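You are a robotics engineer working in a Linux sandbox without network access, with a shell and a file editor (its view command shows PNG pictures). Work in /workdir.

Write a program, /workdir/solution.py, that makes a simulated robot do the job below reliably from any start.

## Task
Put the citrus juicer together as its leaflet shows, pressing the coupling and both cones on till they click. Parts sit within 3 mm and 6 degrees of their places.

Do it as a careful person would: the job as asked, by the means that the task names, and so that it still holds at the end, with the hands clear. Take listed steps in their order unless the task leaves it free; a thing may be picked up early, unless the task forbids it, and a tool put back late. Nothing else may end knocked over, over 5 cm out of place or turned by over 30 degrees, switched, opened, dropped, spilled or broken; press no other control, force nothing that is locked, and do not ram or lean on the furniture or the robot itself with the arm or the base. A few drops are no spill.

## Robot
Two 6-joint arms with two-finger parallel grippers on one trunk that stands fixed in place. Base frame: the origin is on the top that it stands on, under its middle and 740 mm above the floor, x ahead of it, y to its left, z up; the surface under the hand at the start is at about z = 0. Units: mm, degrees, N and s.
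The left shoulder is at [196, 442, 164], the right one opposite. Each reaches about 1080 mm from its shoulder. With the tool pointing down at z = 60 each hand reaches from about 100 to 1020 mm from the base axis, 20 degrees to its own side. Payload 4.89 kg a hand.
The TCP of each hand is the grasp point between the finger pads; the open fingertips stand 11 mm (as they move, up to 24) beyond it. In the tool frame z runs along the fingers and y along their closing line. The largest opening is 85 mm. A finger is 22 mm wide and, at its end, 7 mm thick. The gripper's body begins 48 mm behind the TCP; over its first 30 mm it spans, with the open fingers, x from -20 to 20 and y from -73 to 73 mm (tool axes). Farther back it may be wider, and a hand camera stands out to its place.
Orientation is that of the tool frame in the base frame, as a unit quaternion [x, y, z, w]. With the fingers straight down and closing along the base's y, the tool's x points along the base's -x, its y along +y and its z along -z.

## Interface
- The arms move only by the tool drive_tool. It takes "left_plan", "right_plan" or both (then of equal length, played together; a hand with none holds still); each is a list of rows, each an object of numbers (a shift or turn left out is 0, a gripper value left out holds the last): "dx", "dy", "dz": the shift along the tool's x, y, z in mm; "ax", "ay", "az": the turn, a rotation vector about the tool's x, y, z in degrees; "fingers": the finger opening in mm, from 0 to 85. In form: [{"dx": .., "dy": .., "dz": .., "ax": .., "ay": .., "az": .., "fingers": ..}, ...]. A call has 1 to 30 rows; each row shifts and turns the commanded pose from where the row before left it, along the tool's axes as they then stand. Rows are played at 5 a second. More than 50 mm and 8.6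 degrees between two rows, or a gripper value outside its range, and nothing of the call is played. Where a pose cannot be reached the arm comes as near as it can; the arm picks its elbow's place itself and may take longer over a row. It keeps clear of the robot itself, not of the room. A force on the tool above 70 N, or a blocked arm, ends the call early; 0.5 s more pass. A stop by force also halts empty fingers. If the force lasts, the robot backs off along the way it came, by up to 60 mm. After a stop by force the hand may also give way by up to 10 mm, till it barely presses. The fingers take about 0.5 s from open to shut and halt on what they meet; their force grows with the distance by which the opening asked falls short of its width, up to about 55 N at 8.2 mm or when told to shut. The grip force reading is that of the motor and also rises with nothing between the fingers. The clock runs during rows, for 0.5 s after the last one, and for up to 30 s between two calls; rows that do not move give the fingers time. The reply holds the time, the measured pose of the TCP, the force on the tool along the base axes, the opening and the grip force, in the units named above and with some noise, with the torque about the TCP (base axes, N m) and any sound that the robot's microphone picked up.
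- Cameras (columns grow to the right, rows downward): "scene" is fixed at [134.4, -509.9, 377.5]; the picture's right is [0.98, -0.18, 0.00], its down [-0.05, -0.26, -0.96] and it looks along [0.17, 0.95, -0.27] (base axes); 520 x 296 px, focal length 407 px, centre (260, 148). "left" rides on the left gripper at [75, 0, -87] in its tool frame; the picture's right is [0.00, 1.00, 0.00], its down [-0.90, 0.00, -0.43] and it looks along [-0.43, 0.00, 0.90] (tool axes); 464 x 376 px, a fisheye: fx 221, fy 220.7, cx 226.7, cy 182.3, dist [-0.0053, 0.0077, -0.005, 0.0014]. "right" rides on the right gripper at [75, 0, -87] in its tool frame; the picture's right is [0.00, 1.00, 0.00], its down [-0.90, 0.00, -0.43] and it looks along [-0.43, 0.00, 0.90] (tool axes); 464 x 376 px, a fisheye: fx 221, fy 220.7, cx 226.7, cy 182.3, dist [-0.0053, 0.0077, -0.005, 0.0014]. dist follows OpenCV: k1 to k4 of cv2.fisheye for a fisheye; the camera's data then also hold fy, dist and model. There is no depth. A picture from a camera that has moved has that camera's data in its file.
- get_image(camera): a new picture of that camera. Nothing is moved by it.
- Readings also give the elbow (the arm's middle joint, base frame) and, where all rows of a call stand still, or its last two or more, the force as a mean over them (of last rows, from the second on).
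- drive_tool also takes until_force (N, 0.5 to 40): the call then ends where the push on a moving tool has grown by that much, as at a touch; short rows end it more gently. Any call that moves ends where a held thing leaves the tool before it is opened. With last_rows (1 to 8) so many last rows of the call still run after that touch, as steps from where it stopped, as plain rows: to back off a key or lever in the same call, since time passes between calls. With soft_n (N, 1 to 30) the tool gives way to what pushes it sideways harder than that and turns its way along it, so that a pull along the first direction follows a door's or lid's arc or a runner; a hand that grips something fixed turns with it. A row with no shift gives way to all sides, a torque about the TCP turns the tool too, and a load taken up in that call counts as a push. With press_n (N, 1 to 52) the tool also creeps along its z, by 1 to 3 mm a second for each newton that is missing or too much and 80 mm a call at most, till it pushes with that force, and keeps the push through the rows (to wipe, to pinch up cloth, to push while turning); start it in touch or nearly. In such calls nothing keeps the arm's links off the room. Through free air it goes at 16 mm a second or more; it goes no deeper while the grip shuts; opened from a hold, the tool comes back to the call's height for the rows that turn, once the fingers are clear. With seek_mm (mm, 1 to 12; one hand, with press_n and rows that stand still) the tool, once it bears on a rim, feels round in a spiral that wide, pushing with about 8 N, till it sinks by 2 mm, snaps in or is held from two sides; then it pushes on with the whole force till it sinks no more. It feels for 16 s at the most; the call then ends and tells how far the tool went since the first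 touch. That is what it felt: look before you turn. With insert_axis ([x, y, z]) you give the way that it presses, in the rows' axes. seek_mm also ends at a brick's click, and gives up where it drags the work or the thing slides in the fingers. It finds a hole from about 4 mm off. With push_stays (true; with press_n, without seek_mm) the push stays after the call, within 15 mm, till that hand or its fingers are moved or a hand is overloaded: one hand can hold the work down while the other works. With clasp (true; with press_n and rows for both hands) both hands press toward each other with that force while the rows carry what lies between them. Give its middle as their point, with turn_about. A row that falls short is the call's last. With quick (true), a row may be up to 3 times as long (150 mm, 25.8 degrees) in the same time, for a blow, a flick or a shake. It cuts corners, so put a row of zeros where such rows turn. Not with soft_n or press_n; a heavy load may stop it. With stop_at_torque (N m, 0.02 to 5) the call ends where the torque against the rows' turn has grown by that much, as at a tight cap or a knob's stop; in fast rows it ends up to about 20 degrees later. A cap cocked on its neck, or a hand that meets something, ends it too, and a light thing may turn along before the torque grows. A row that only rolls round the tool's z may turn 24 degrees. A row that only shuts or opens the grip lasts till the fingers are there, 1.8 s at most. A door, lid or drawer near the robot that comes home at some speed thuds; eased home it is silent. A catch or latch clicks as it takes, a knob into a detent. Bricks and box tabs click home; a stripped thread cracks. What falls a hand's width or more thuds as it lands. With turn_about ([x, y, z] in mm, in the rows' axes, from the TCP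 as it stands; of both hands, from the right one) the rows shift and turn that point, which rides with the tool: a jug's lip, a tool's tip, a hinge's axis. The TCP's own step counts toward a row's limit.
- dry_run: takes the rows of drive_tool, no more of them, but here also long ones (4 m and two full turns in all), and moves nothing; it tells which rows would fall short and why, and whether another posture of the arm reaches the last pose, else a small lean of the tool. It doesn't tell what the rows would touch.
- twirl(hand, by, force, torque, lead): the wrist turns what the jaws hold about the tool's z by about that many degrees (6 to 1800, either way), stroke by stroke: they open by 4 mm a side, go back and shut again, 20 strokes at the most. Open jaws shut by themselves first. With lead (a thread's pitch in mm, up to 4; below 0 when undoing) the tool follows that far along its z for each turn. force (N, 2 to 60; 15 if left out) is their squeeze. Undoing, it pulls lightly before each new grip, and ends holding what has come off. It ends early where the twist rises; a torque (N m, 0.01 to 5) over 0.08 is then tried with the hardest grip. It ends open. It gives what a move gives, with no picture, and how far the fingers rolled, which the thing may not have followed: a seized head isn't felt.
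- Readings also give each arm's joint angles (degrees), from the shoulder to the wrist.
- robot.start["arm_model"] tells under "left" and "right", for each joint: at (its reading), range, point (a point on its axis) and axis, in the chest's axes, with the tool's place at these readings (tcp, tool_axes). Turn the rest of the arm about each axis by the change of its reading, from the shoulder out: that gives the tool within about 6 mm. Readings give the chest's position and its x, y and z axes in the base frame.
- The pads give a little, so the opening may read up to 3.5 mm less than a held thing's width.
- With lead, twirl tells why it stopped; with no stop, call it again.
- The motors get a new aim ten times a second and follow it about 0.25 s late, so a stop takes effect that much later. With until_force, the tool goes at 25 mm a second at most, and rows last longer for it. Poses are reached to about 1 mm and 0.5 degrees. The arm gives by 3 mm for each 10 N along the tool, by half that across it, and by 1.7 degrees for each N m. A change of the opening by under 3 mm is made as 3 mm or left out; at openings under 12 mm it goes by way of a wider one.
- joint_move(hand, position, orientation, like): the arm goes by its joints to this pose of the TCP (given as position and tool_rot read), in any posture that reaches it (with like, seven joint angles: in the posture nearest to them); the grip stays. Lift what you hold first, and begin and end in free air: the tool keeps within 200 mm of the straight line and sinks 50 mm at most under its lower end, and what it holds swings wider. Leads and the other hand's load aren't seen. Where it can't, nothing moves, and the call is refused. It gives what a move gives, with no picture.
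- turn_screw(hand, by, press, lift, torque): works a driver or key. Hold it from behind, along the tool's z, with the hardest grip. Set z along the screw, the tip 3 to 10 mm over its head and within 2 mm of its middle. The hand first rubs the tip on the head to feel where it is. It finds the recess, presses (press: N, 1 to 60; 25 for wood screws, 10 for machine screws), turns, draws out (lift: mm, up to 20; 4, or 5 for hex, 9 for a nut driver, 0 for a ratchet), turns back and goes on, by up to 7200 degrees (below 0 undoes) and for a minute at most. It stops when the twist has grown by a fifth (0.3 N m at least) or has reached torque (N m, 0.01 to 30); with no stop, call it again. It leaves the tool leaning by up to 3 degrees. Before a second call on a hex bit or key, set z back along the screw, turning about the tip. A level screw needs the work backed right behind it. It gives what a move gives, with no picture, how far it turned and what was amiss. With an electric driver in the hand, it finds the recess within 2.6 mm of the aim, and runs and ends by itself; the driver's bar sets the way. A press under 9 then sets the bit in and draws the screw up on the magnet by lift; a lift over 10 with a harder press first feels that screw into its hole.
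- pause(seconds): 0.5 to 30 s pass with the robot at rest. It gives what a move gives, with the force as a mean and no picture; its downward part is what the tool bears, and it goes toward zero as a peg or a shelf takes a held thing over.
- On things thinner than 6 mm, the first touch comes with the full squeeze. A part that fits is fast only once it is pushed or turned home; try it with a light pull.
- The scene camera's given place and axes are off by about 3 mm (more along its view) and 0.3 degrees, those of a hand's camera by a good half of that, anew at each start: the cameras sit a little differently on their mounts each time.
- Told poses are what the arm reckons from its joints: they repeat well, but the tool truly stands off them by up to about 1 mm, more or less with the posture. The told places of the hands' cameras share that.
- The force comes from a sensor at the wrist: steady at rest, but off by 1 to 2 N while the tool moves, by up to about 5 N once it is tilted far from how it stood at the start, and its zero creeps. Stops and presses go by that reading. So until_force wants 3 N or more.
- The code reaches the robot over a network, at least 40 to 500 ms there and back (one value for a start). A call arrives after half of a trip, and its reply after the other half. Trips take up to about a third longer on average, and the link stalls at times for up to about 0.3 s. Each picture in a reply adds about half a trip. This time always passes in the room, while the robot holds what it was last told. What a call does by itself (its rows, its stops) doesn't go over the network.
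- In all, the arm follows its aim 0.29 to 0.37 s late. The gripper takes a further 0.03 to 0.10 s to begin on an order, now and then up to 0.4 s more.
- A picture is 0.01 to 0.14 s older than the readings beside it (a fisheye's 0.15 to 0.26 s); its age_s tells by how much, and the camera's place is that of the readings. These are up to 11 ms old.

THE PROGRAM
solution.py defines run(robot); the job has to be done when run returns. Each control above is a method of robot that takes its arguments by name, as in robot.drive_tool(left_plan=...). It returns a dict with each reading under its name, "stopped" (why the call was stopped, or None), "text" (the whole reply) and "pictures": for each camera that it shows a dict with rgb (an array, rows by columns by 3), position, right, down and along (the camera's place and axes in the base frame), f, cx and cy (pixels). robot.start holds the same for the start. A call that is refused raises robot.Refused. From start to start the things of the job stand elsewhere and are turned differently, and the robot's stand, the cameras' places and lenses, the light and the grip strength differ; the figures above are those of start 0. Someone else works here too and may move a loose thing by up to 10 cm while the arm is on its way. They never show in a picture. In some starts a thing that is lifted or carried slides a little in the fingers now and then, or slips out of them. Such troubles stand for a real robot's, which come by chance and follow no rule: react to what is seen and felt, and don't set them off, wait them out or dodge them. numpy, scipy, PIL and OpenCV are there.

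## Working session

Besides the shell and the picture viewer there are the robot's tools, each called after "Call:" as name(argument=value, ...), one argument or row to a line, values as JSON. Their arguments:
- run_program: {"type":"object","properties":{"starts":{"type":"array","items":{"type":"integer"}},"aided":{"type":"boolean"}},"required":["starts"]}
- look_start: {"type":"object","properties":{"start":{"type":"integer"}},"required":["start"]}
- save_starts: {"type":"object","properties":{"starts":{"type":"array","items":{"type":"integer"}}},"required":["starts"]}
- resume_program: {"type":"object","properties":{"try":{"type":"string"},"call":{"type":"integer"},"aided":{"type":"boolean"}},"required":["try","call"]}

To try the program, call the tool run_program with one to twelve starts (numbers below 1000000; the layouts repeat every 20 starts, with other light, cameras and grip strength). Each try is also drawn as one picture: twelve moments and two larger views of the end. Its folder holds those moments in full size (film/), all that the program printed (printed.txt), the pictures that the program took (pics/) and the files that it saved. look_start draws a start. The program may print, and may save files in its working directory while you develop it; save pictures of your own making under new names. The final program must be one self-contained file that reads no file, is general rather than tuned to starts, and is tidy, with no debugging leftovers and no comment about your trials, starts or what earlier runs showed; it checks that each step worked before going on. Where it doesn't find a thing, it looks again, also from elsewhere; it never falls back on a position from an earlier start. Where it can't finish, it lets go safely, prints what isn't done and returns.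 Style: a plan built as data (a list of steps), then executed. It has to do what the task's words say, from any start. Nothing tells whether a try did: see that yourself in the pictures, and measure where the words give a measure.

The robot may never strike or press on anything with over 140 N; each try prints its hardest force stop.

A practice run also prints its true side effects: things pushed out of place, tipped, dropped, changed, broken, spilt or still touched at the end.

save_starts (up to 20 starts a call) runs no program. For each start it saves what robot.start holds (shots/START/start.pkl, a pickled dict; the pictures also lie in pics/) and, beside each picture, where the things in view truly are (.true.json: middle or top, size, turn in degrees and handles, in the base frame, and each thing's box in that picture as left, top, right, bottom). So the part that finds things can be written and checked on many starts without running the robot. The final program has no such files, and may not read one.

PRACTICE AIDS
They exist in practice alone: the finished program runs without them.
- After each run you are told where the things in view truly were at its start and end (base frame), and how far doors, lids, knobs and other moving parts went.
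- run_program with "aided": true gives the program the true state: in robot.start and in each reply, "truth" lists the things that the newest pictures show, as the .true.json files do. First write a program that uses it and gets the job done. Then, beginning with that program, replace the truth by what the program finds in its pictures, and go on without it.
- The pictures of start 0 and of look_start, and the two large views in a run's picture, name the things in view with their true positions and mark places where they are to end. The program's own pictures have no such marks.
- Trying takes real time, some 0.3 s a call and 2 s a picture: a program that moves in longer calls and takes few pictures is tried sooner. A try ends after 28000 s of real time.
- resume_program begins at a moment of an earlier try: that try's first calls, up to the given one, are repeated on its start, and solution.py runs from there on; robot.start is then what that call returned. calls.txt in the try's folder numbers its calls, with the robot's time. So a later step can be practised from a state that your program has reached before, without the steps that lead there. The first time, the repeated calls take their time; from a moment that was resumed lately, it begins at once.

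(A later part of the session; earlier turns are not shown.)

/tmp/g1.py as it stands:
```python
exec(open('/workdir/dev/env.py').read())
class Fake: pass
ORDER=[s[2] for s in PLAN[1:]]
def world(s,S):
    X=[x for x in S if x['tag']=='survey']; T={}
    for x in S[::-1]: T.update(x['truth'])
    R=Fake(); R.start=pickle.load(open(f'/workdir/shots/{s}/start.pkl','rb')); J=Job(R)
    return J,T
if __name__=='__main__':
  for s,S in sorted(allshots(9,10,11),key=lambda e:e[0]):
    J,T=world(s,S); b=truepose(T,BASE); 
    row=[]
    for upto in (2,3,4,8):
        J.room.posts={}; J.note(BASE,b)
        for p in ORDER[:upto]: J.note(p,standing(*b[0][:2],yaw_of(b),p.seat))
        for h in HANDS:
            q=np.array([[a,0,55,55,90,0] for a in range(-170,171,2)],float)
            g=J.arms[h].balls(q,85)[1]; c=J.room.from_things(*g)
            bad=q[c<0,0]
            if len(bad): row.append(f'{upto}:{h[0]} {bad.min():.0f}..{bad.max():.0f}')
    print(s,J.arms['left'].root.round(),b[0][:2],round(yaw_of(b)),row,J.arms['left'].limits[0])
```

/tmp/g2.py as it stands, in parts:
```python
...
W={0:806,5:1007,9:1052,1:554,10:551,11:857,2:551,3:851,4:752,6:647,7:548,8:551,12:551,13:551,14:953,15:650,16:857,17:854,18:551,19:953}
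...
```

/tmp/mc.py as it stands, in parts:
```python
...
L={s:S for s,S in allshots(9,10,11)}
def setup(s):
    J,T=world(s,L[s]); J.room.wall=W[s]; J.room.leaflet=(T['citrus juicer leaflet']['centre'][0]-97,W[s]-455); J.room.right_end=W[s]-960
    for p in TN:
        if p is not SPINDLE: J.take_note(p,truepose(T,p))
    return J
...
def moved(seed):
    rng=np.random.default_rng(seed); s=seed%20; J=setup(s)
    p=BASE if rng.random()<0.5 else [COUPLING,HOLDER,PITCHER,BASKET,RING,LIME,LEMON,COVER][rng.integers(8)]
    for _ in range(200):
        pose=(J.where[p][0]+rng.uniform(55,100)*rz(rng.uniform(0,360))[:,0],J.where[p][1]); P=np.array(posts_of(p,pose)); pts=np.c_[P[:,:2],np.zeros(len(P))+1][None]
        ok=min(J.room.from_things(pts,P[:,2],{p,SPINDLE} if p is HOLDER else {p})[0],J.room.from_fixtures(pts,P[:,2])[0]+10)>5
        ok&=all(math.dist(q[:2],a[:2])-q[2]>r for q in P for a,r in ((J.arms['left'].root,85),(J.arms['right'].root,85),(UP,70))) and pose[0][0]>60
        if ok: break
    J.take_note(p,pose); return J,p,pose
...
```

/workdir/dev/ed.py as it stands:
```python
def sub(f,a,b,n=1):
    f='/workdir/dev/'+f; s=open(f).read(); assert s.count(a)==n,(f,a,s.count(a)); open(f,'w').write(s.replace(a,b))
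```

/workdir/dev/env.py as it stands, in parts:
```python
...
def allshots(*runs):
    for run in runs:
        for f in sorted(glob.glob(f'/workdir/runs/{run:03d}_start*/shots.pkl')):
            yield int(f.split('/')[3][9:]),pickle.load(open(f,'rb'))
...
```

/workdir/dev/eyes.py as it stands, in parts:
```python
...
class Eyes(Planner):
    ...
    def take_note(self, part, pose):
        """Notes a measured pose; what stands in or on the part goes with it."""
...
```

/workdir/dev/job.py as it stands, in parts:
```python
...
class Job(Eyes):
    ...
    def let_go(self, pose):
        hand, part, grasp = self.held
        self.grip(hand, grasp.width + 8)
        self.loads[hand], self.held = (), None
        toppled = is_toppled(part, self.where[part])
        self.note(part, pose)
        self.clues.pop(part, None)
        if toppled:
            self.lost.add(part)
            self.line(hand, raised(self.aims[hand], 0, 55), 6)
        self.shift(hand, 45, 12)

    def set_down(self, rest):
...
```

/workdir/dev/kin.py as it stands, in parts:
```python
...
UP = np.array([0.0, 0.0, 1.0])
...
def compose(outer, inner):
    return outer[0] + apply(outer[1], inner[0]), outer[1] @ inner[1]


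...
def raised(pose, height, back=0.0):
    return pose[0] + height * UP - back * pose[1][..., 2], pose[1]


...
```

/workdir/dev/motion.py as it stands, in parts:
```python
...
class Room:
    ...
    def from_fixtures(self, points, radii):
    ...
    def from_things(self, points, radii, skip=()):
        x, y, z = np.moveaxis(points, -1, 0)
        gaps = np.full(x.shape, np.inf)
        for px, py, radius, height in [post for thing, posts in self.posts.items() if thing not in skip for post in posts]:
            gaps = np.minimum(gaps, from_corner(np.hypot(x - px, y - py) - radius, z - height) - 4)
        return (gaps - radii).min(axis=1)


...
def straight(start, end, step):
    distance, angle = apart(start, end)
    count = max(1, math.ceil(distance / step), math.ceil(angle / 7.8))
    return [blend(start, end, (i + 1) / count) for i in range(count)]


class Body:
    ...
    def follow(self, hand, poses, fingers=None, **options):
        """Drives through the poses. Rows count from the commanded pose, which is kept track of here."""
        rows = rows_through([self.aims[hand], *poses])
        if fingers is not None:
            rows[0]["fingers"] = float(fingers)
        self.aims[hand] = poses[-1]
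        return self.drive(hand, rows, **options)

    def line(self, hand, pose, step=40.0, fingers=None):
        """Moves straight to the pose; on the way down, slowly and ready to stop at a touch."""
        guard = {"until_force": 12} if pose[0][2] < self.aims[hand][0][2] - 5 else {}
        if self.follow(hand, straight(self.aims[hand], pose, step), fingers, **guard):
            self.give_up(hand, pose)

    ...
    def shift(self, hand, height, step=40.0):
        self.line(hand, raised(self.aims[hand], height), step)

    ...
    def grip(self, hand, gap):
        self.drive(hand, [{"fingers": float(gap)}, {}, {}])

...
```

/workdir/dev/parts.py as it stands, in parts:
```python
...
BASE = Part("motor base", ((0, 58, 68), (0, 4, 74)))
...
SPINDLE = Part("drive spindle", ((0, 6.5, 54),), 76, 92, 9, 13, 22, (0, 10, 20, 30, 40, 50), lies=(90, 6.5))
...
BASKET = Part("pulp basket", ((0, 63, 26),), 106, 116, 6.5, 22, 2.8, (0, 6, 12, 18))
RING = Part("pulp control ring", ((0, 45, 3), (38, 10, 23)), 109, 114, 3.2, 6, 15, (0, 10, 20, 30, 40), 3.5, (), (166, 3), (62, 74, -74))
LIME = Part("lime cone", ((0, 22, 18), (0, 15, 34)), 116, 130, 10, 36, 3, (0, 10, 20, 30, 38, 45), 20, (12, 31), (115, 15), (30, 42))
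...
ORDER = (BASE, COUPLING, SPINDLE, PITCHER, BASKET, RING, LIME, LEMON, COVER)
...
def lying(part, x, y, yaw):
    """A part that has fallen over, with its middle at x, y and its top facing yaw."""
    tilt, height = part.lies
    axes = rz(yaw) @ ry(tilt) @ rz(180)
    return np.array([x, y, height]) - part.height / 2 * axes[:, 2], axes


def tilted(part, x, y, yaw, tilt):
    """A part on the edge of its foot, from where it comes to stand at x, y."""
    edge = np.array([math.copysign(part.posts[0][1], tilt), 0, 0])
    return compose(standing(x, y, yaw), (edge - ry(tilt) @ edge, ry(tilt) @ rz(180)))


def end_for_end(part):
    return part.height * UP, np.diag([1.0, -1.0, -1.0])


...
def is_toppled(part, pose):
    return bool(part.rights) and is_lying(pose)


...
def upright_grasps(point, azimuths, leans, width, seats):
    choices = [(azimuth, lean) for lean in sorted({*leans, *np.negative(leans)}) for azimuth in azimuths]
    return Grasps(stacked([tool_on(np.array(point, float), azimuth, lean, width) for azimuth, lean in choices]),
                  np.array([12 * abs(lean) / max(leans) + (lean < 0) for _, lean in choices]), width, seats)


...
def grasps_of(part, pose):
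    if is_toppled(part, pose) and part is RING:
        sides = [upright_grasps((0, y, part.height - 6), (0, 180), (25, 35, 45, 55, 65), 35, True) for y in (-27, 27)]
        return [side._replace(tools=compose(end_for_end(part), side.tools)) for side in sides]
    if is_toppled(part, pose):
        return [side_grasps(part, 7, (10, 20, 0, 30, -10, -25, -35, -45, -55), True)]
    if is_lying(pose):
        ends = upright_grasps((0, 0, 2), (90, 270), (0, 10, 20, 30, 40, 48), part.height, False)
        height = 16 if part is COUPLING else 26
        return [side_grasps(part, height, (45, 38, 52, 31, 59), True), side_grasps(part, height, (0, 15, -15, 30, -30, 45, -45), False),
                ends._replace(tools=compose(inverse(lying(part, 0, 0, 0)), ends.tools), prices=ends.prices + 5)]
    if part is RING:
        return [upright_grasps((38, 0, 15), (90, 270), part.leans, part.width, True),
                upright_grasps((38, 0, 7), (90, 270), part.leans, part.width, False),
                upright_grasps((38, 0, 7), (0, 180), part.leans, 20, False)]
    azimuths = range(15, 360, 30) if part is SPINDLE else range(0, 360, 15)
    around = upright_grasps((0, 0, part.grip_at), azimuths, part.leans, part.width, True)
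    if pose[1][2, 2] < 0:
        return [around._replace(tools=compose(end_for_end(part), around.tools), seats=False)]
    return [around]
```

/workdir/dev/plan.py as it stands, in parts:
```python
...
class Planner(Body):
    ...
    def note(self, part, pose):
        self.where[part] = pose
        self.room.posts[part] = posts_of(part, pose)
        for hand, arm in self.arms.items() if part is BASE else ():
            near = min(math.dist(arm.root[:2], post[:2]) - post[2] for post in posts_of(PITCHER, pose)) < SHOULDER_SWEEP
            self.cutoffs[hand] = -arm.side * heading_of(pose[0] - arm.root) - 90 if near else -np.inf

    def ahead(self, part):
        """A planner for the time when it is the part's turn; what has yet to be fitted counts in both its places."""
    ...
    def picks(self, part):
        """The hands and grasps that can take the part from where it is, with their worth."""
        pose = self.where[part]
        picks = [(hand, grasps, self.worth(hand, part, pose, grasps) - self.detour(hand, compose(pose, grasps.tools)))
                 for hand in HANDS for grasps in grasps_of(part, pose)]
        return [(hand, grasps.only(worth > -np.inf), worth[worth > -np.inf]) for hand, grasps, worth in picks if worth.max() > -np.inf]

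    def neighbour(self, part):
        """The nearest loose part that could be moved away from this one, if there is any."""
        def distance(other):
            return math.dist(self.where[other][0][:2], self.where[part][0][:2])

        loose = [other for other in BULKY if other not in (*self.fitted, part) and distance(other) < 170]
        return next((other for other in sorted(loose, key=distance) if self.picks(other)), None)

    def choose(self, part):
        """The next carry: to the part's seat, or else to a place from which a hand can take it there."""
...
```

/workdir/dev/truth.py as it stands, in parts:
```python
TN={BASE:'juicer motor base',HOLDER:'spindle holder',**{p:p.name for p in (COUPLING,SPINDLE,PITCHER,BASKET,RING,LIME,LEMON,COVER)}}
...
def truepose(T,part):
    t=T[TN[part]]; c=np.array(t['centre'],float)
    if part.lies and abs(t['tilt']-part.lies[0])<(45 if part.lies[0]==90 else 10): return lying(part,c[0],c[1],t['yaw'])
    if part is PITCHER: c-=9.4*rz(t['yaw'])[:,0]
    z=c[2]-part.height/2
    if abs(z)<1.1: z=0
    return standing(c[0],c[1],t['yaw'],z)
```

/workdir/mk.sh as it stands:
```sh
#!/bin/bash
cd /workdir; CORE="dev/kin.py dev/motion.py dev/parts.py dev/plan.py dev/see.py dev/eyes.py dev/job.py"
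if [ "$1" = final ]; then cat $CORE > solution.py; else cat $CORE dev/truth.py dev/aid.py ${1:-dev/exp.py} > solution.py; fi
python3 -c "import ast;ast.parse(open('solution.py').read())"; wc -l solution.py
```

Call:
run_program(
  starts=[261,264,269],
  aided=true,
)

```text
start 261: the program ran to its end; ended at 527 s after 276 calls; force stops 0; side effects: none; picture: runs/036_start261/film.png
truly, at the start (base frame, mm): juicer motor base middle [408.0, 129.0, 37.0], turned 104.0 degrees; drive spindle middle [244.0, 199.0, 31.0], turned -72.0 degrees; juice pitcher middle [443.0, 290.0, 30.0], turned 1.0 degrees; pulp basket middle [413.0, -54.0, 13.0], turned 8.0 degrees; pulp control ring middle [209.0, -155.0, 12.0], turned 42.0 degrees; dust cover middle [402.0, 461.0, 32.0], turned 153.0 degrees; drive coupling middle [166.0, 206.0, 11.0], turned -88.0 degrees; lime cone middle [289.0, 21.0, 17.0], turned -62.0 degrees; lemon cone middle [253.0, 400.0, 23.0], turned -73.0 degrees; citrus juicer leaflet middle [640.0, 100.0, 133.0], turned -90.0 degrees; spindle holder middle [244.0, 199.0, 9.0], turned -72.0 degrees
truly, at the end (base frame, mm): juicer motor base middle [408.0, 129.0, 37.0], turned 104.0 degrees; drive spindle middle [244.0, 199.0, 31.0], turned -72.0 degrees; juice pitcher middle [443.0, 290.0, 30.0], turned 1.0 degrees; pulp basket middle [413.0, -54.0, 13.0], turned 8.0 degrees; pulp control ring middle [226.0, -171.0, 3.0], turned -108.0 degrees; dust cover middle [402.0, 461.0, 32.0], turned 153.0 degrees; drive coupling middle [166.0, 206.0, 11.0], turned -88.0 degrees; lime cone middle [289.0, 21.0, 17.0], turned -62.0 degrees; lemon cone middle [253.0, 400.0, 23.0], turned -73.0 degrees; brass thumb nut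 middle [271.0, -425.0, 8.0], turned -90.0 degrees; brass thumb nut middle [326.0, -425.0, 8.0], turned -90.0 degrees; stand post middle [276.0, -497.0, 51.0], turned -90.0 degrees; post holder middle [276.0, -525.0, 10.0], turned -90.0 degrees; glass vase middle [441.0, -555.0, 50.0], turned -90.0 degrees; spindle holder middle [244.0, 199.0, 9.0], turned -72.0 degrees

start 264: the program ran to its end; ended at 116 s after 88 calls; force stops 0; side effects: none; picture: runs/036_start264/film.png
truly, at the start (base frame, mm): juicer motor base middle [407.0, 271.0, 37.0], turned 87.0 degrees; drive spindle middle [283.0, 419.0, 31.0], turned -90.0 degrees; juice pitcher middle [447.0, 515.0, 30.0], turned -9.0 degrees; pulp basket middle [411.0, 81.0, 13.0], turned -91.0 degrees; pulp control ring middle [224.0, 14.0, 12.0], turned 108.0 degrees; dust cover middle [180.0, 610.0, 32.0], turned -85.0 degrees; drive coupling middle [220.0, 482.0, 11.0], turned -13.0 degrees; lime cone middle [256.0, 182.0, 17.0], turned -19.0 degrees; lemon cone middle [215.0, 318.0, 23.0], turned -174.0 degrees; citrus juicer leaflet middle [640.0, 300.0, 133.0], turned -90.0 degrees; brass thumb nut middle [326.0, -225.0, 8.0], turned -90.0 degrees; spindle holder middle [283.0, 419.0, 9.0], turned -90.0 degrees; brass thumb nut middle [271.0, -225.0, 8.0], turned -90.0 degrees
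truly, at the end (base frame, mm): juicer motor base middle [407.0, 271.0, 37.0], turned 87.0 degrees; drive spindle middle [283.0, 419.0, 31.0], turned -90.0 degrees; juice pitcher middle [447.0, 515.0, 30.0], turned -9.0 degrees; pulp basket middle [411.0, 81.0, 13.0], turned -91.0 degrees; pulp control ring middle [207.0, 68.0, 3.0], turned -157.0 degrees; dust cover middle [180.0, 610.0, 32.0], turned -85.0 degrees; drive coupling middle [220.0, 482.0, 11.0], turned -13.0 degrees; lime cone middle [256.0, 182.0, 17.0], turned -19.0 degrees; lemon cone middle [215.0, 318.0, 23.0], turned -174.0 degrees; brass thumb nut middle [271.0, -225.0, 8.0], turned -90.0 degrees; brass thumb nut middle [326.0, -225.0, 8.0], turned -90.0 degrees; spindle holder middle [283.0, 419.0, 9.0], turned -90.0 degrees; stand post middle [276.0, -297.0, 51.0], turned -90.0 degrees; post holder middle [276.0, -325.0, 10.0], turned -90.0 degrees; stand post middle [276.0, -353.0, 51.0], turned -90.0 degrees; glass vase middle [361.0, -355.0, 50.0], turned -90.0 degrees

start 269: the program ran to its end; ended at 274 s after 186 calls; force stops 0; side effects: none; picture: runs/036_start269/film.png
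truly, at the start (base frame, mm): juicer motor base middle [355.0, 537.0, 37.0], turned 37.0 degrees; drive spindle middle [304.0, 688.0, 31.0], turned -105.0 degrees; juice pitcher middle [124.0, 799.0, 30.0], turned 176.0 degrees; pulp basket middle [418.0, 356.0, 13.0], turned -91.0 degrees; pulp control ring middle [410.0, 214.0, 12.0], turned 8.0 degrees; dust cover middle [416.0, 923.0, 32.0], turned -156.0 degrees; drive coupling middle [216.0, 364.0, 11.0], turned -118.0 degrees; lime cone middle [227.0, 443.0, 17.0], turned -28.0 degrees; lemon cone middle [207.0, 618.0, 23.0], turned -160.0 degrees; glass vase middle [361.0, -55.0, 50.0], turned -90.0 degrees; glass vase middle [441.0, -55.0, 50.0], turned -90.0 degrees; stand post middle [276.0, 3.0, 51.0], turned -90.0 degrees; stand post middle [276.0, -53.0, 51.0], turned -90.0 degrees; brass thumb nut middle [326.0, 75.0, 8.0], turned -90.0 degrees; glass vase middle [494.0, -130.0, 50.0], turned -90.0 degrees; post holder middle [276.0, -25.0, 10.0], turned -90.0 degrees
truly, at the end (base frame, mm): juicer motor base middle [355.0, 537.0, 37.0], turned 37.0 degrees; drive spindle middle [304.0, 688.0, 31.0], turned -105.0 degrees; juice pitcher middle [62.0, 773.0, 30.0], turned 172.0 degrees; pulp basket middle [418.0, 356.0, 13.0], turned -91.0 degrees; pulp control ring middle [301.0, 1004.0, 2.0], turned -108.0 degrees; dust cover middle [416.0, 923.0, 32.0], turned -156.0 degrees; drive coupling middle [216.0, 364.0, 11.0], turned -118.0 degrees; lime cone middle [227.0, 443.0, 17.0], turned -28.0 degrees; lemon cone middle [207.0, 618.0, 23.0], turned -160.0 degrees; spindle holder middle [304.0, 688.0, 9.0], turned -105.0 degrees
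```

```bash
cd /workdir && for s in 261 264 269; do echo "== $s"; grep -E "TOPPLED|RESULT|FLIPPED|STAGING|thud|Trying|TROUBLE|Error|CANNOT|choose" runs/036_start$s/log.txt | sed -E 's/ +/ /g; s/pulp control //' | cut -c1-130 | head -30; done
```

```text
== 261
 89 TOPPLED ring [ 440. -240.] top toward 60
 101 FLIPPED 166 [447.0, -247.0, 3.0]
 101 choose left stage [ 479. -240. 45.] lean 51 w 35
 156 RESULT 65 82 45 elev 57 dz -3.9 held 81 -> tilt 0 off 4
 200 TOPPLED ring [ 290. -180.] top toward 60
 204 FLIPPED 166 [299.0, -184.0, 3.0]
 204 choose right stage [ 278. -159. 40.] lean 61 w 35
 256 RESULT 75 62 45 elev 47 dz -3.6 held 62 -> tilt 0 off 38
 302 TOPPLED ring [ 230. -150.] top toward 30
 308 FLIPPED 166 [225.0, -148.0, 3.0]
 308 choose left stage [ 256. -135. 42.] lean 51 w 35
 357 RESULT 65 70 45 elev 45 dz -4.6 held 69 -> tilt 0 off 37
 405 TOPPLED ring [200. -90.] top toward -60
 410 FLIPPED 166 [195.0, -98.0, 3.0]
 410 choose left stage [237. -90. 44.] lean 61 w 35
 465 RESULT 75 80 45 elev 65 dz -4.1 held 80 -> tilt 0 off 3
 514 TOPPLED ring [ 230. -180.] top toward -0
 519 FLIPPED 166 [226.0, -171.0, 3.0]
 519 Trying 65 76 no hand reaches the ring
 523 Trying 75 72 no hand reaches the ring
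== 264
 85 TOPPLED ring [200. 60.] top toward -60
 94 FLIPPED 166 [207.0, 68.0, 3.0]
 94 Trying 65 76 no hand reaches the ring
 97 Trying 75 72 no hand reaches the ring
 101 Trying 65 82 no hand reaches the ring
 104 Trying 75 62 no hand reaches the ring
 109 Trying 65 70 no hand reaches the ring
 112 Trying 75 80 no hand reaches the ring
== 269
 133 TOPPLED ring [410. 750.] top toward 30
 137 FLIPPED 166 [415.0, 742.0, 3.0]
 137 choose left stage [427. 780. 44.] lean 51 w 35
 158 heard thud
 165 Trying 65 76 the left arm didn't get through
 198 heard thud
 204 Trying 75 72 the left arm didn't get through
 213 choose left stage [249. 904. 45.] lean 51 w 35
 236 Trying 65 82 the fingers didn't get hold of the ring
 240 Trying 75 62 no hand reaches the ring
 244 choose left stage [245. 896. 42.] lean 51 w 35
 261 Trying 65 70 the left arm didn't get through
 270 Trying 75 80 no hand reaches the ring
```

```bash
cd /workdir && python3 dev/lg.py 36 269 136 275 f | cut -c1-200 | head -50; python3 dev/lg.py 36 261 100 160 f | cut -c1-200
```

```text
===== 269
137 FLIPPED 166 [415.0, 742.0, 3.0]
137 pick ring
137 choose left stage [427. 780. 44.] lean 51 w 35
139 grip l 49 -> 48.8 [465.4 772. 121.8] [-0.3 0.2 0. ]
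155 grip l 0 -> 33.5 [426.4 768.3 32.2] [1.4 -0.7 6.3]
158 heard thud
164 STOPPED stopped in row 1 (left hand): the held thing left the tool
165 Trying 65 76 the left arm didn't get through
165 put_back ring
166 grip l 0 -> 0.0 [442.2 750.9 164.6] [0.5 0.2 0.2]
168 grip l 43 -> 42.9 [442.2 750.9 164.5] [0.5 -0.1 0.2]
177 pick ring
179 grip l 20 -> 19.9 [416.6 713. 128.5] [0. -0.1 0.4]
185 track ring T 0.88 at [452. 739. 11.5] yaw -63 ERR [0. 0. 0.] yaw 0
189 track ring T 0.87 at [452. 739. 11.5] yaw -63 ERR [0. 0. 0.] yaw 0
195 grip l 0 -> 5.9 [462.3 702.5 39.8] [1.3 -0.4 1.8]
198 heard thud
198 STOPPED stopped in row 28 (left hand): the held thing left the tool
204 Trying 75 72 the left arm didn't get through
204 put_back ring
206 grip l 0 -> 0.0 [244.6 872.5 159.2] [1.6 -1.1 2.7]
207 grip l 14 -> 14.0 [244.6 872.5 159.2] [1.8 -1.1 2.7]
213 pick ring
213 choose left stage [249. 904. 45.] lean 51 w 35
215 grip l 49 -> 48.8 [227.5 843.7 124.5] [0.8 -0.3 1.4]
231 grip l 0 -> 0.0 [274.3 1002.8 34.3] [0.8 -1.2 6.3]
233 grip l 49 -> 49.5 [274.3 1002.7 34.3] [0.5 -0.4 0.4]
236 Trying 65 82 the fingers didn't get hold of the ring
240 pick ring
240 Trying 75 62 no hand reaches the ring
244 pick ring
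244 choose left stage [245. 896. 42.] lean 51 w 35
259 grip l 0 -> 33.1 [271.9 998.3 33. ] [0.2 -0.4 3. ]
260 STOPPED stopped in row 1 (left hand): the held thing left the tool
261 Trying 65 70 the left arm didn't get through
261 put_back ring
262 grip l 0 -> 0.0 [271.7 998.9 69.1] [0.3 0.1 -0.1]
264 grip l 43 -> 43.7 [271.7 998.9 69. ] [0.1 0.1 -0.4]
270 pick ring
270 Trying 75 80 no hand reaches the ring
273 DONE
273 cpu 8
===== 261
101 FLIPPED 166 [447.0, -247.0, 3.0]
101 pick ring
101 choose left stage [479. -240. 45.] lean 51 w 35
103 grip l 49 -> 49.1 [460.6 -207.1 116.6] [-0.3 -0.2 -0.4]
127 grip l 0 -> 33.2 [445. -218.9 33.8] [-1. -1.6 3.4]
156 RESULT 65 82 45 elev 57 dz -3.9 held 81 -> off 4
156 pick ring
```

```bash
cd /workdir && python3 - <<'E'
exec(open('/workdir/dev/ed.py').read())
sub('parts.py',"(166, 3), (62, 74, -74))","(166, 3), (82,))")
sub('parts.py',"""        sides = [upright_grasps((0, y, part.height - 6), (0, 180), (25, 35, 45, 55, 65), 35, True) for y in (-27, 27)]
        return [side._replace(tools=compose(end_for_end(part), side.tools)) for side in sides]""",
"""        by_hole = [upright_grasps((x, y, part.height - 6), (0, 180), leans, 35, seats)
                   for x, leans, seats in ((-4, (60, 65, 70), True), (0, (25, 35, 45), False)) for y in (-27, 27)]
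        return [grasps._replace(tools=compose(end_for_end(part), grasps.tools)) for grasps in by_hole]""")
sub('parts.py',"""    edge = np.array([math.copysign(part.posts[0][1], tilt), 0, 0])""","""    edge = np.array([part.posts[0][1], 0.0, 0.0])""")
sub('job.py',"""        self.grip(hand, grasp.width + 8)
        self.loads[hand], self.held = (), None
        toppled = is_toppled(part, self.where[part])
        self.note(part, pose)
        self.clues.pop(part, None)
        if toppled:
            self.lost.add(part)
            self.line(hand, raised(self.aims[hand], 0, 55), 6)
        self.shift(hand, 45, 12)
""","""        toppled, aim = is_toppled(part, self.where[part]), self.aims[hand]
        if toppled and part is RING:
            # On its edge, the ring falls toward the hand, which has to be gone before the ring starts to roll.
            self.follow(hand, [aim, aim, *straight(aim, raised(aim, 0, 88), 45)], grasp.width + 8)
        else:
            self.grip(hand, grasp.width + 8)
        self.loads[hand], self.held = (), None
        self.note(part, pose)
        self.clues.pop(part, None)
        if toppled:
            self.lost.add(part)
        if toppled and part is not RING:
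            self.line(hand, raised(aim, 0, 55), 6)
        self.shift(hand, 45, 12)
""")
E
cat /tmp/g2.py | head -40
```

```text
exec(open('/tmp/g1.py').read().replace('__main__','x').replace("ORDER=[s[2] for s in PLAN[1:]]",""))
W={0:806,5:1007,9:1052,1:554,10:551,11:857,2:551,3:851,4:752,6:647,7:548,8:551,12:551,13:551,14:953,15:650,16:857,17:854,18:551,19:953}
if __name__=='__main__':
  for s,S in sorted(allshots(9,10,11),key=lambda e:e[0]):
    J,T=world(s,S); J.room.wall=W[s]; J.room.leaflet=(540,W[s]-455); J.room.right_end=W[s]-960
    for p in TN:
        if p is not SPINDLE: J.take_note(p,truepose(T,p))
    t0=time.time(); row=[]
    for p in ORDER[3:]:
        if not J.ahead(p).picks(p):
            c=J.choose(p); row.append(f'GATHER {p.name} {c.hand} {c.goal[0].round()}'); J.note(p,c.goal)
    for p in ORDER[1:]:
        for k in range(4):
            try: c=J.choose(p)
            except Trouble as e: row.append(str(e)); break
            t=compose(J.where[p],c.grasp.tools); row.append(c.hand[0]+('' if c.to_seat else '*')+'%.0f'%np.degrees(np.arccos(min(1,-t[1][2,2])))); J.note(p,c.goal)
            if c.to_seat: break
        J.fitted.append(p)
    print(s,{h:round(v) for h,v in J.cutoffs.items() if v>-999},' '.join(row),'%.0fs'%(time.time()-t0),flush=True)
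```

```bash
cd /workdir && cat > /tmp/r2.py <<'E'
exec(open('/tmp/g2.py').read().replace('__main__','x'))
rng=np.random.default_rng(int(sys.argv[1]))
for s,S in sorted(allshots(9,10,11),key=lambda e:e[0])[int(sys.argv[1])::2]:
  out=[]
  for k in range(4):
    J,T=world(s,S); J.room.wall=W[s]; J.room.leaflet=(540,W[s]-455); J.room.right_end=W[s]-960
    for p in TN:
        if p is not SPINDLE: J.take_note(p,truepose(T,p))
    for p in ORDER[3:]:
        if not J.ahead(p).picks(p): J.note(p,J.choose(p).goal)
    for p in ORDER[1:5]: J.note(p,raised(J.where[BASE],p.seat)); J.fitted.append(p)
    home=J.where[RING][0]; del J.room.posts[RING]
    while True:
        c=(home if k<2 else (home+J.where[BASE][0])/2)+rng.normal(0,40,3)*[1,1,0]
        if min(J.room.from_things(c[None,None]+5*UP,0)[0],J.room.from_fixtures(c[None,None]+5*UP,0)[0])>42: break
    J.note(RING,lying(RING,c[0],c[1],rng.uniform(0,360))); row=''; t0=time.time()
    try:
        J.keep_free=[J.where[RING][0]]
        while not J.picks(RING) and (o:=J.neighbour(RING)): J.note(o,J.choose(o).goal); row+='w'
        J.keep_free=[]
        for i in range(4):
            c=J.choose(RING); t=compose(J.where[RING],c.grasp.tools)
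            row+='%s%s%.0f '%(c.hand[0],'' if c.grasp.seats and c.goal[1][2,2]>0 else '*',np.degrees(np.arccos(min(1,-t[1][2,2]))))
            if c.goal[1][2,2]>0: break
            J.note(RING,c.goal)
    except Trouble as e: row+='FAIL'
    out.append(row+'(%.0fs)'%(time.time()-t0))
  print(s,' | '.join(out),flush=True)
E
(python3 /tmp/r2.py 0 > /tmp/r2a.txt 2>&1 & python3 /tmp/r2.py 1 > /tmp/r2b.txt 2>&1; wait); cat /tmp/r2a.txt /tmp/r2b.txt | tail -22
```

```text
Traceback (most recent call last):
  File "/tmp/r2.py", line 1, in <module>
    exec(open('/tmp/g2.py').read().replace('__main__','x'))
    ~~~~^^^^^^^^^^^^^^^^^^^^^^^^^^^^^^^^^^^^^^^^^^^^^^^^^^^
  File "<string>", line 1, in <module>
  File "<string>", line 21, in <module>
AttributeError: 'Arm' object has no attribute 'limits'
Traceback (most recent call last):
  File "/tmp/r2.py", line 1, in <module>
    exec(open('/tmp/g2.py').read().replace('__main__','x'))
    ~~~~^^^^^^^^^^^^^^^^^^^^^^^^^^^^^^^^^^^^^^^^^^^^^^^^^^^
  File "<string>", line 1, in <module>
  File "<string>", line 21, in <module>
AttributeError: 'Arm' object has no attribute 'limits'
```

```bash
cd /workdir && cat /tmp/g1.py | head -24; head -12 /tmp/mc.py
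```

```text
exec(open('/workdir/dev/env.py').read())
class Fake: pass
ORDER=[s[2] for s in PLAN[1:]]
def world(s,S):
    X=[x for x in S if x['tag']=='survey']; T={}
    for x in S[::-1]: T.update(x['truth'])
    R=Fake(); R.start=pickle.load(open(f'/workdir/shots/{s}/start.pkl','rb')); J=Job(R)
    return J,T
if __name__=='__main__':
  for s,S in sorted(allshots(9,10,11),key=lambda e:e[0]):
    J,T=world(s,S); b=truepose(T,BASE); 
    row=[]
    for upto in (2,3,4,8):
        J.room.posts={}; J.note(BASE,b)
        for p in ORDER[:upto]: J.note(p,standing(*b[0][:2],yaw_of(b),p.seat))
        for h in HANDS:
            q=np.array([[a,0,55,55,90,0] for a in range(-170,171,2)],float)
            g=J.arms[h].balls(q,85)[1]; c=J.room.from_things(*g)
            bad=q[c<0,0]
            if len(bad): row.append(f'{upto}:{h[0]} {bad.min():.0f}..{bad.max():.0f}')
    print(s,J.arms['left'].root.round(),b[0][:2],round(yaw_of(b)),row,J.arms['left'].limits[0])
exec(open('/tmp/g1.py').read().replace('__main__','x').replace("ORDER=[s[2] for s in PLAN[1:]]",""))
W={0:806,5:1007,9:1052,1:554,10:551,11:857,2:551,3:851,4:752,6:647,7:548,8:551,12:551,13:551,14:953,15:650,16:857,17:854,18:551,19:953}
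L={s:S for s,S in allshots(9,10,11)}
def setup(s):
    J,T=world(s,L[s]); J.room.wall=W[s]; J.room.leaflet=(T['citrus juicer leaflet']['centre'][0]-97,W[s]-455); J.room.right_end=W[s]-960
    for p in TN:
        if p is not SPINDLE: J.take_note(p,truepose(T,p))
    return J
def way(J,p,row):
    J.keep_free=[J.where[p][0]]
    while not J.picks(p) and (o:=J.neighbour(p)):
        c=J.choose(o); row.append(f'WAY {o.name}'); J.note(o,c.goal)
```

```bash
cd /workdir && python3 - <<'E'
s=open('/tmp/r2.py').read()
s=s.replace("exec(open('/tmp/g2.py').read().replace('__main__','x'))","exec(open('/tmp/mc.py').read().split('def way')[0])")
s=s.replace("""    J,T=world(s,S); J.room.wall=W[s]; J.room.leaflet=(540,W[s]-455); J.room.right_end=W[s]-960
    for p in TN:
        if p is not SPINDLE: J.take_note(p,truepose(T,p))
""","    J=setup(s)\n").replace("sorted(allshots(9,10,11),key=lambda e:e[0])","sorted(L.items(),key=lambda e:e[0])")
open('/tmp/r2.py','w').write(s)
E
(python3 /tmp/r2.py 0 > /tmp/r2a.txt 2>&1 & python3 /tmp/r2.py 1 > /tmp/r2b.txt 2>&1; wait); cat /tmp/r2a.txt /tmp/r2b.txt | tail -22
```

```text
0 r*11 l46 (1s) | r46 (0s) | r*39 l46 (1s) | l*39 l46 (2s)
2 l46 (0s) | r*39 l46 (2s) | l46 (0s) | r46 (0s)
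4 r46 (0s) | r46 (0s) | r*39 l46 (2s) | l46 (0s)
6 r46 (0s) | r46 (0s) | r46 (0s) | l46 (0s)
8 r46 (0s) | r46 (0s) | l46 (0s) | r46 (0s)
10 r46 (0s) | l46 (0s) | l46 (0s) | l46 (0s)
12 l46 (0s) | r46 (0s) | l46 (0s) | r46 (0s)
14 r*39 l46 (3s) | l46 (0s) | r46 (0s) | r*39 l46 (2s)
16 l46 (0s) | l46 (0s) | r46 (0s) | r46 (0s)
18 l46 (0s) | l46 (0s) | r46 (1s) | l*39 r46 (2s)
1 l46 (1s) | r46 (0s) | l46 (0s) | r46 (1s)
3 l46 (0s) | l46 (1s) | r*39 l46 (2s) | l46 (0s)
5 r46 (0s) | r*11 r46 (1s) | FAIL(0s) | r46 (0s)
7 r*39 l46 (1s) | r46 (0s) | r56 (0s) | r46 (0s)
9 l46 (0s) | l46 (0s) | r46 (0s) | r46 (0s)
11 r*39 l46 (2s) | r*11 l46 (2s) | l46 (0s) | l*39 l46 (2s)
13 r46 (0s) | l46 (0s) | l46 (0s) | r46 (0s)
15 r46 (0s) | l46 (1s) | r*39 l46 (2s) | l46 (0s)
17 l46 (0s) | l46 (0s) | l46 (0s) | r46 (0s)
19 l46 (0s) | l46 (0s) | l46 (0s) | l*39 r46 (2s)
```

```bash
cd /workdir && sed -i 's/(-4, (60, 65, 70), True)/(-4, (62, 66, 70), True)/' dev/parts.py && sed -i 's/for k in range(4):/for k in range(3):/' dev/exp_ring.py && ./mk.sh dev/exp_ring.py
```

```text
1948 solution.py
```

Call:
run_program(
  starts=[261,264,266,269,274,281],
  aided=true,
)

```text
start 261: the program ran to its end; ended at 386 s after 204 calls; force stops 0; side effects: none; picture: runs/037_start261/film.png
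truly, at the start (base frame, mm): juicer motor base middle [408.0, 129.0, 37.0], turned 104.0 degrees; drive spindle middle [244.0, 199.0, 31.0], turned -72.0 degrees; juice pitcher middle [443.0, 290.0, 30.0], turned 1.0 degrees; pulp basket middle [413.0, -54.0, 13.0], turned 8.0 degrees; pulp control ring middle [209.0, -155.0, 12.0], turned 42.0 degrees; dust cover middle [402.0, 461.0, 32.0], turned 153.0 degrees; drive coupling middle [166.0, 206.0, 11.0], turned -88.0 degrees; lime cone middle [289.0, 21.0, 17.0], turned -62.0 degrees; lemon cone middle [253.0, 400.0, 23.0], turned -73.0 degrees; citrus juicer leaflet middle [640.0, 100.0, 133.0], turned -90.0 degrees; spindle holder middle [244.0, 199.0, 9.0], turned -72.0 degrees
truly, at the end (base frame, mm): juicer motor base middle [408.0, 129.0, 37.0], turned 104.0 degrees; drive spindle middle [244.0, 199.0, 31.0], turned -72.0 degrees; juice pitcher middle [443.0, 290.0, 30.0], turned 1.0 degrees; pulp basket middle [413.0, -54.0, 13.0], turned 8.0 degrees; pulp control ring middle [363.0, -244.0, 12.0], turned 180.0 degrees; dust cover middle [402.0, 461.0, 32.0], turned 153.0 degrees; drive coupling middle [166.0, 206.0, 11.0], turned -88.0 degrees; lime cone middle [289.0, 21.0, 17.0], turned -62.0 degrees; lemon cone middle [253.0, 400.0, 23.0], turned -73.0 degrees; brass thumb nut middle [326.0, -425.0, 8.0], turned -90.0 degrees; brass thumb nut middle [271.0, -425.0, 8.0], turned -90.0 degrees; stand post middle [276.0, -497.0, 51.0], turned -90.0 degrees; glass vase middle [441.0, -555.0, 50.0], turned -90.0 degrees; glass vase middle [361.0, -555.0, 50.0], turned -90.0 degrees; post holder middle [276.0, -525.0, 10.0], turned -90.0 degrees; stand post middle [276.0, -553.0, 51.0], turned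 -90.0 degrees

start 264: the program ran to its end; ended at 635 s after 347 calls; force stops 0; side effects: none; picture: runs/037_start264/film.png
truly, at the start (base frame, mm): juicer motor base middle [407.0, 271.0, 37.0], turned 87.0 degrees; drive spindle middle [283.0, 419.0, 31.0], turned -90.0 degrees; juice pitcher middle [447.0, 515.0, 30.0], turned -9.0 degrees; pulp basket middle [411.0, 81.0, 13.0], turned -91.0 degrees; pulp control ring middle [224.0, 14.0, 12.0], turned 108.0 degrees; dust cover middle [180.0, 610.0, 32.0], turned -85.0 degrees; drive coupling middle [220.0, 482.0, 11.0], turned -13.0 degrees; lime cone middle [256.0, 182.0, 17.0], turned -19.0 degrees; lemon cone middle [215.0, 318.0, 23.0], turned -174.0 degrees; citrus juicer leaflet middle [640.0, 300.0, 133.0], turned -90.0 degrees; brass thumb nut middle [326.0, -225.0, 8.0], turned -90.0 degrees; spindle holder middle [283.0, 419.0, 9.0], turned -90.0 degrees; brass thumb nut middle [271.0, -225.0, 8.0], turned -90.0 degrees
truly, at the end (base frame, mm): juicer motor base middle [407.0, 271.0, 37.0], turned 87.0 degrees; drive spindle middle [283.0, 419.0, 31.0], turned -90.0 degrees; juice pitcher middle [447.0, 515.0, 30.0], turned -9.0 degrees; pulp basket middle [411.0, 81.0, 13.0], turned -91.0 degrees; pulp control ring middle [550.0, -64.0, 12.0], turned -172.0 degrees; dust cover middle [180.0, 610.0, 32.0], turned -85.0 degrees; drive coupling middle [220.0, 482.0, 11.0], turned -13.0 degrees; lime cone middle [256.0, 182.0, 17.0], turned -19.0 degrees; lemon cone middle [215.0, 318.0, 23.0], turned -174.0 degrees; brass thumb nut middle [326.0, -225.0, 8.0], turned -90.0 degrees; citrus juicer leaflet middle [640.0, 300.0, 133.0], turned -90.0 degrees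; glass vase middle [441.0, -355.0, 50.0], turned -90.0 degrees; brass thumb nut middle [271.0, -225.0, 8.0], turned -90.0 degrees; glass vase middle [361.0, -355.0, 50.0], turned -90.0 degrees; stand post middle [276.0, -297.0, 51.0], turned -90.0 degrees; glass vase middle [494.0, -430.0, 50.0], turned -90.0 degrees

start 266: the program ran to its end; ended at 451 s after 257 calls; force stops 0; side effects: none; picture: runs/037_start266/film.png
truly, at the start (base frame, mm): juicer motor base middle [404.0, 183.0, 37.0], turned -157.0 degrees; drive spindle middle [260.0, 308.0, 31.0], turned -85.0 degrees; juice pitcher middle [399.0, 338.0, 30.0], turned -1.0 degrees; pulp basket middle [450.0, -4.0, 13.0], turned -74.0 degrees; pulp control ring middle [275.0, -95.0, 12.0], turned 2.0 degrees; dust cover middle [214.0, 540.0, 32.0], turned 79.0 degrees; drive coupling middle [206.0, 47.0, 11.0], turned 146.0 degrees; lime cone middle [316.0, -212.0, 17.0], turned 70.0 degrees; lemon cone middle [211.0, 210.0, 23.0], turned 38.0 degrees; citrus juicer leaflet middle [640.0, 200.0, 133.0], turned -90.0 degrees; spindle holder middle [260.0, 308.0, 9.0], turned -85.0 degrees
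truly, at the end (base frame, mm): juicer motor base middle [404.0, 175.0, 37.0], turned -159.0 degrees; drive spindle middle [260.0, 308.0, 31.0], turned -85.0 degrees; juice pitcher middle [399.0, 338.0, 30.0], turned -1.0 degrees; pulp basket middle [450.0, -4.0, 13.0], turned -74.0 degrees; pulp control ring middle [420.0, 522.0, 12.0], turned -151.0 degrees; dust cover middle [214.0, 540.0, 32.0], turned 79.0 degrees; drive coupling middle [206.0, 47.0, 11.0], turned 146.0 degrees; lime cone middle [316.0, -212.0, 17.0], turned 70.0 degrees; lemon cone middle [211.0, 210.0, 23.0], turned 38.0 degrees; spindle holder middle [260.0, 308.0, 9.0], turned -85.0 degrees; citrus juicer leaflet middle [640.0, 200.0, 133.0], turned -90.0 degrees

start 269: the program ran to its end; ended at 409 s after 239 calls; force stops 0; side effects: none; picture: runs/037_start269/film.png
truly, at the start (base frame, mm): juicer motor base middle [355.0, 537.0, 37.0], turned 37.0 degrees; drive spindle middle [304.0, 688.0, 31.0], turned -105.0 degrees; juice pitcher middle [124.0, 799.0, 30.0], turned 176.0 degrees; pulp basket middle [418.0, 356.0, 13.0], turned -91.0 degrees; pulp control ring middle [410.0, 214.0, 12.0], turned 8.0 degrees; dust cover middle [416.0, 923.0, 32.0], turned -156.0 degrees; drive coupling middle [216.0, 364.0, 11.0], turned -118.0 degrees; lime cone middle [227.0, 443.0, 17.0], turned -28.0 degrees; lemon cone middle [207.0, 618.0, 23.0], turned -160.0 degrees; glass vase middle [361.0, -55.0, 50.0], turned -90.0 degrees; glass vase middle [441.0, -55.0, 50.0], turned -90.0 degrees; stand post middle [276.0, 3.0, 51.0], turned -90.0 degrees; stand post middle [276.0, -53.0, 51.0], turned -90.0 degrees; brass thumb nut middle [326.0, 75.0, 8.0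], turned -90.0 degrees; glass vase middle [494.0, -130.0, 50.0], turned -90.0 degrees; post holder middle [276.0, -25.0, 10.0], turned -90.0 degrees
truly, at the end (base frame, mm): juicer motor base middle [355.0, 537.0, 37.0], turned 37.0 degrees; drive spindle middle [304.0, 688.0, 31.0], turned -105.0 degrees; juice pitcher middle [124.0, 799.0, 30.0], turned 176.0 degrees; pulp basket middle [418.0, 356.0, 13.0], turned -91.0 degrees; pulp control ring middle [391.0, 781.0, 12.0], turned -171.0 degrees; dust cover middle [416.0, 923.0, 32.0], turned -156.0 degrees; drive coupling middle [216.0, 364.0, 11.0], turned -118.0 degrees; lime cone middle [227.0, 443.0, 17.0], turned -28.0 degrees; lemon cone middle [207.0, 618.0, 23.0], turned -160.0 degrees; spindle holder middle [304.0, 688.0, 9.0], turned -105.0 degrees; citrus juicer leaflet middle [638.0, 543.0, 133.0], turned -90.0 degrees

start 274: the program ran to its end; ended at 638 s after 353 calls; force stops 0; side effects: none; picture: runs/037_start274/film.png
truly, at the start (base frame, mm): juicer motor base middle [410.0, 485.0, 37.0], turned 53.0 degrees; drive spindle middle [277.0, 487.0, 31.0], turned -91.0 degrees; juice pitcher middle [408.0, 679.0, 30.0], turned 11.0 degrees; pulp basket middle [432.0, 277.0, 13.0], turned -176.0 degrees; pulp control ring middle [245.0, 201.0, 12.0], turned -53.0 degrees; dust cover middle [415.0, 837.0, 32.0], turned 77.0 degrees; drive coupling middle [412.0, 156.0, 11.0], turned -141.0 degrees; lime cone middle [259.0, 311.0, 17.0], turned 21.0 degrees; lemon cone middle [289.0, 827.0, 23.0], turned 133.0 degrees; glass vase middle [441.0, -155.0, 50.0], turned -90.0 degrees; glass vase middle [361.0, -155.0, 50.0], turned -90.0 degrees; brass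 thumb nut middle [326.0, -25.0, 8.0], turned -90.0 degrees; stand post middle [276.0, -97.0, 51.0], turned -90.0 degrees; glass vase middle [494.0, -230.0, 50.0], turned -90.0 degrees; brass thumb nut middle [271.0, -25.0, 8.0], turned -90.0 degrees; stand post middle [276.0, -153.0, 51.0], turned -90.0 degrees
truly, at the end (base frame, mm): juicer motor base middle [410.0, 485.0, 37.0], turned 53.0 degrees; drive spindle middle [277.0, 487.0, 31.0], turned -91.0 degrees; juice pitcher middle [408.0, 679.0, 30.0], turned 11.0 degrees; pulp basket middle [432.0, 277.0, 13.0], turned -176.0 degrees; pulp control ring middle [204.0, 663.0, 12.0], turned 171.0 degrees; dust cover middle [415.0, 837.0, 32.0], turned 77.0 degrees; drive coupling middle [412.0, 156.0, 11.0], turned -141.0 degrees; lime cone middle [259.0, 311.0, 17.0], turned 21.0 degrees; lemon cone middle [289.0, 827.0, 23.0], turned 133.0 degrees; spindle holder middle [277.0, 487.0, 9.0], turned -91.0 degrees; citrus juicer leaflet middle [646.0, 494.0, 133.0], turned -92.0 degrees

start 281: the program ran to its end; ended at 561 s after 304 calls; force stops 0; side effects: none; picture: runs/037_start281/film.png
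truly, at the start (base frame, mm): juicer motor base middle [408.0, 129.0, 37.0], turned 104.0 degrees; drive spindle middle [244.0, 199.0, 31.0], turned -72.0 degrees; juice pitcher middle [443.0, 290.0, 30.0], turned 1.0 degrees; pulp basket middle [413.0, -54.0, 13.0], turned 8.0 degrees; pulp control ring middle [209.0, -155.0, 12.0], turned 42.0 degrees; dust cover middle [402.0, 461.0, 32.0], turned 153.0 degrees; drive coupling middle [166.0, 206.0, 11.0], turned -88.0 degrees; lime cone middle [289.0, 21.0, 17.0], turned -62.0 degrees; lemon cone middle [253.0, 400.0, 23.0], turned -73.0 degrees; citrus juicer leaflet middle [640.0, 100.0, 133.0], turned -90.0 degrees; spindle holder middle [244.0, 199.0, 9.0], turned -72.0 degrees
truly, at the end (base frame, mm): juicer motor base middle [351.0, 154.0, 37.0], turned 102.0 degrees; drive spindle middle [244.0, 199.0, 31.0], turned -72.0 degrees; juice pitcher middle [443.0, 290.0, 30.0], turned 1.0 degrees; pulp basket middle [413.0, -54.0, 13.0], turned 8.0 degrees; pulp control ring middle [204.0, 88.0, 12.0], turned -113.0 degrees; dust cover middle [402.0, 461.0, 32.0], turned 153.0 degrees; drive coupling middle [166.0, 206.0, 11.0], turned -88.0 degrees; lime cone middle [295.0, 28.0, 17.0], turned -61.0 degrees; lemon cone middle [253.0, 400.0, 23.0], turned -73.0 degrees; spindle holder middle [244.0, 199.0, 9.0], turned -72.0 degrees; citrus juicer leaflet middle [640.0, 100.0, 133.0], turned -90.0 degrees
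```

```bash
cd /workdir && for s in 261 264 266 269 274 281; do echo "== $s"; grep -E "TOPPLED|RIGHTED|thud|Trying|TROUBLE|Error|CANNOT|choose|STOPPED" runs/037_start$s/log.txt | sed -E 's/ +/ /g; s/pulp control //; s/top toward.*//; s/choose //' | cut -c1-90 | paste -sd'|' ; done
```

```text
== 261
 64 Trying (topple) the ring has moved| 107 TOPPLED ring [200. -90.] | 142 right stage [239. -90. 45.] lean 48 w 35| 227 RIGHTED 0| 280 TOPPLED ring [ 350. -240.] | 315 left stage [ 389. -240. 45.] lean 48 w 35| 386 RIGHTED 0
== 264
 87 TOPPLED ring [200. 60.] | 114 right stage [200. 57. 14.] lean 39 w 35| 196 right stage [219. 94. 45.] lean 48 w 35| 272 RIGHTED 0| 323 TOPPLED ring [200. 30.] | 352 right stage [200. 27. 14.] lean 39 w 35| 419 right stage [234. 49. 45.] lean 48 w 35| 489 RIGHTED 0| 538 TOPPLED ring [530. -60.] | 571 left stage [569. -60. 45.] lean 48 w 35| 634 RIGHTED 0
== 266
 65 Trying (topple) the right arm didn't get through| 123 TOPPLED ring [260. -90.] | 151 right stage [299. -90. 45.] lean 48 w 35| 224 RIGHTED 0| 268 TOPPLED ring [380. 570.] | 296 left stage [410. 543. 14.] lean 11 w 35| 362 right stage [444. 529. 45.] lean 48 w 35| 451 RIGHTED 0
== 269
 123 TOPPLED ring [410. 750.] | 148 left stage [449. 750. 45.] lean 48 w 35| 214 RIGHTED 0| 236 heard thud| 237 Trying (topple) the ring slipped out of the fingers| 237 STOPPED stopped in row 1 (left hand): the held thing left the tool; the commanded pos| 313 TOPPLED ring [380. 780.] | 344 left stage [419. 780. 45.] lean 48 w 35| 409 RIGHTED 0
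== 274
 82 TOPPLED ring [290. 180.] | 104 left stage [294. 169. 45.] lean 48 w 35| 195 RIGHTED 0| 245 TOPPLED ring [260. 150.] | 279 right stage [299. 150. 45.] lean 48 w 35|Trying again: the right arm didn't get through.| 361 left stage [299. 150. 45.] lean 48 w 35| 429 RIGHTED 0| 474 TOPPLED ring [200. 660.] | 508 left stage [198. 659. 14.] lean 11 w 35| 572 left stage [239. 660. 45.] lean 48 w 35| 583 left stage [239. 660. 45.] lean 48 w 35| 638 RIGHTED 0
== 281
 89 TOPPLED ring [200. -90.] | 119 right stage [ 239. -120. 45.] lean 48 w 35| 191 RIGHTED 0| 235 TOPPLED ring [200. -90.] | 269 left stage [219. -56. 45.] lean 48 w 35| 330 left stage [234. -71. 45.] lean 48 w 35| 404 RIGHTED 0| 455 TOPPLED ring [200. 90.] | 486 right stage [219. 124. 45.] lean 48 w 35| 561 RIGHTED 0
```

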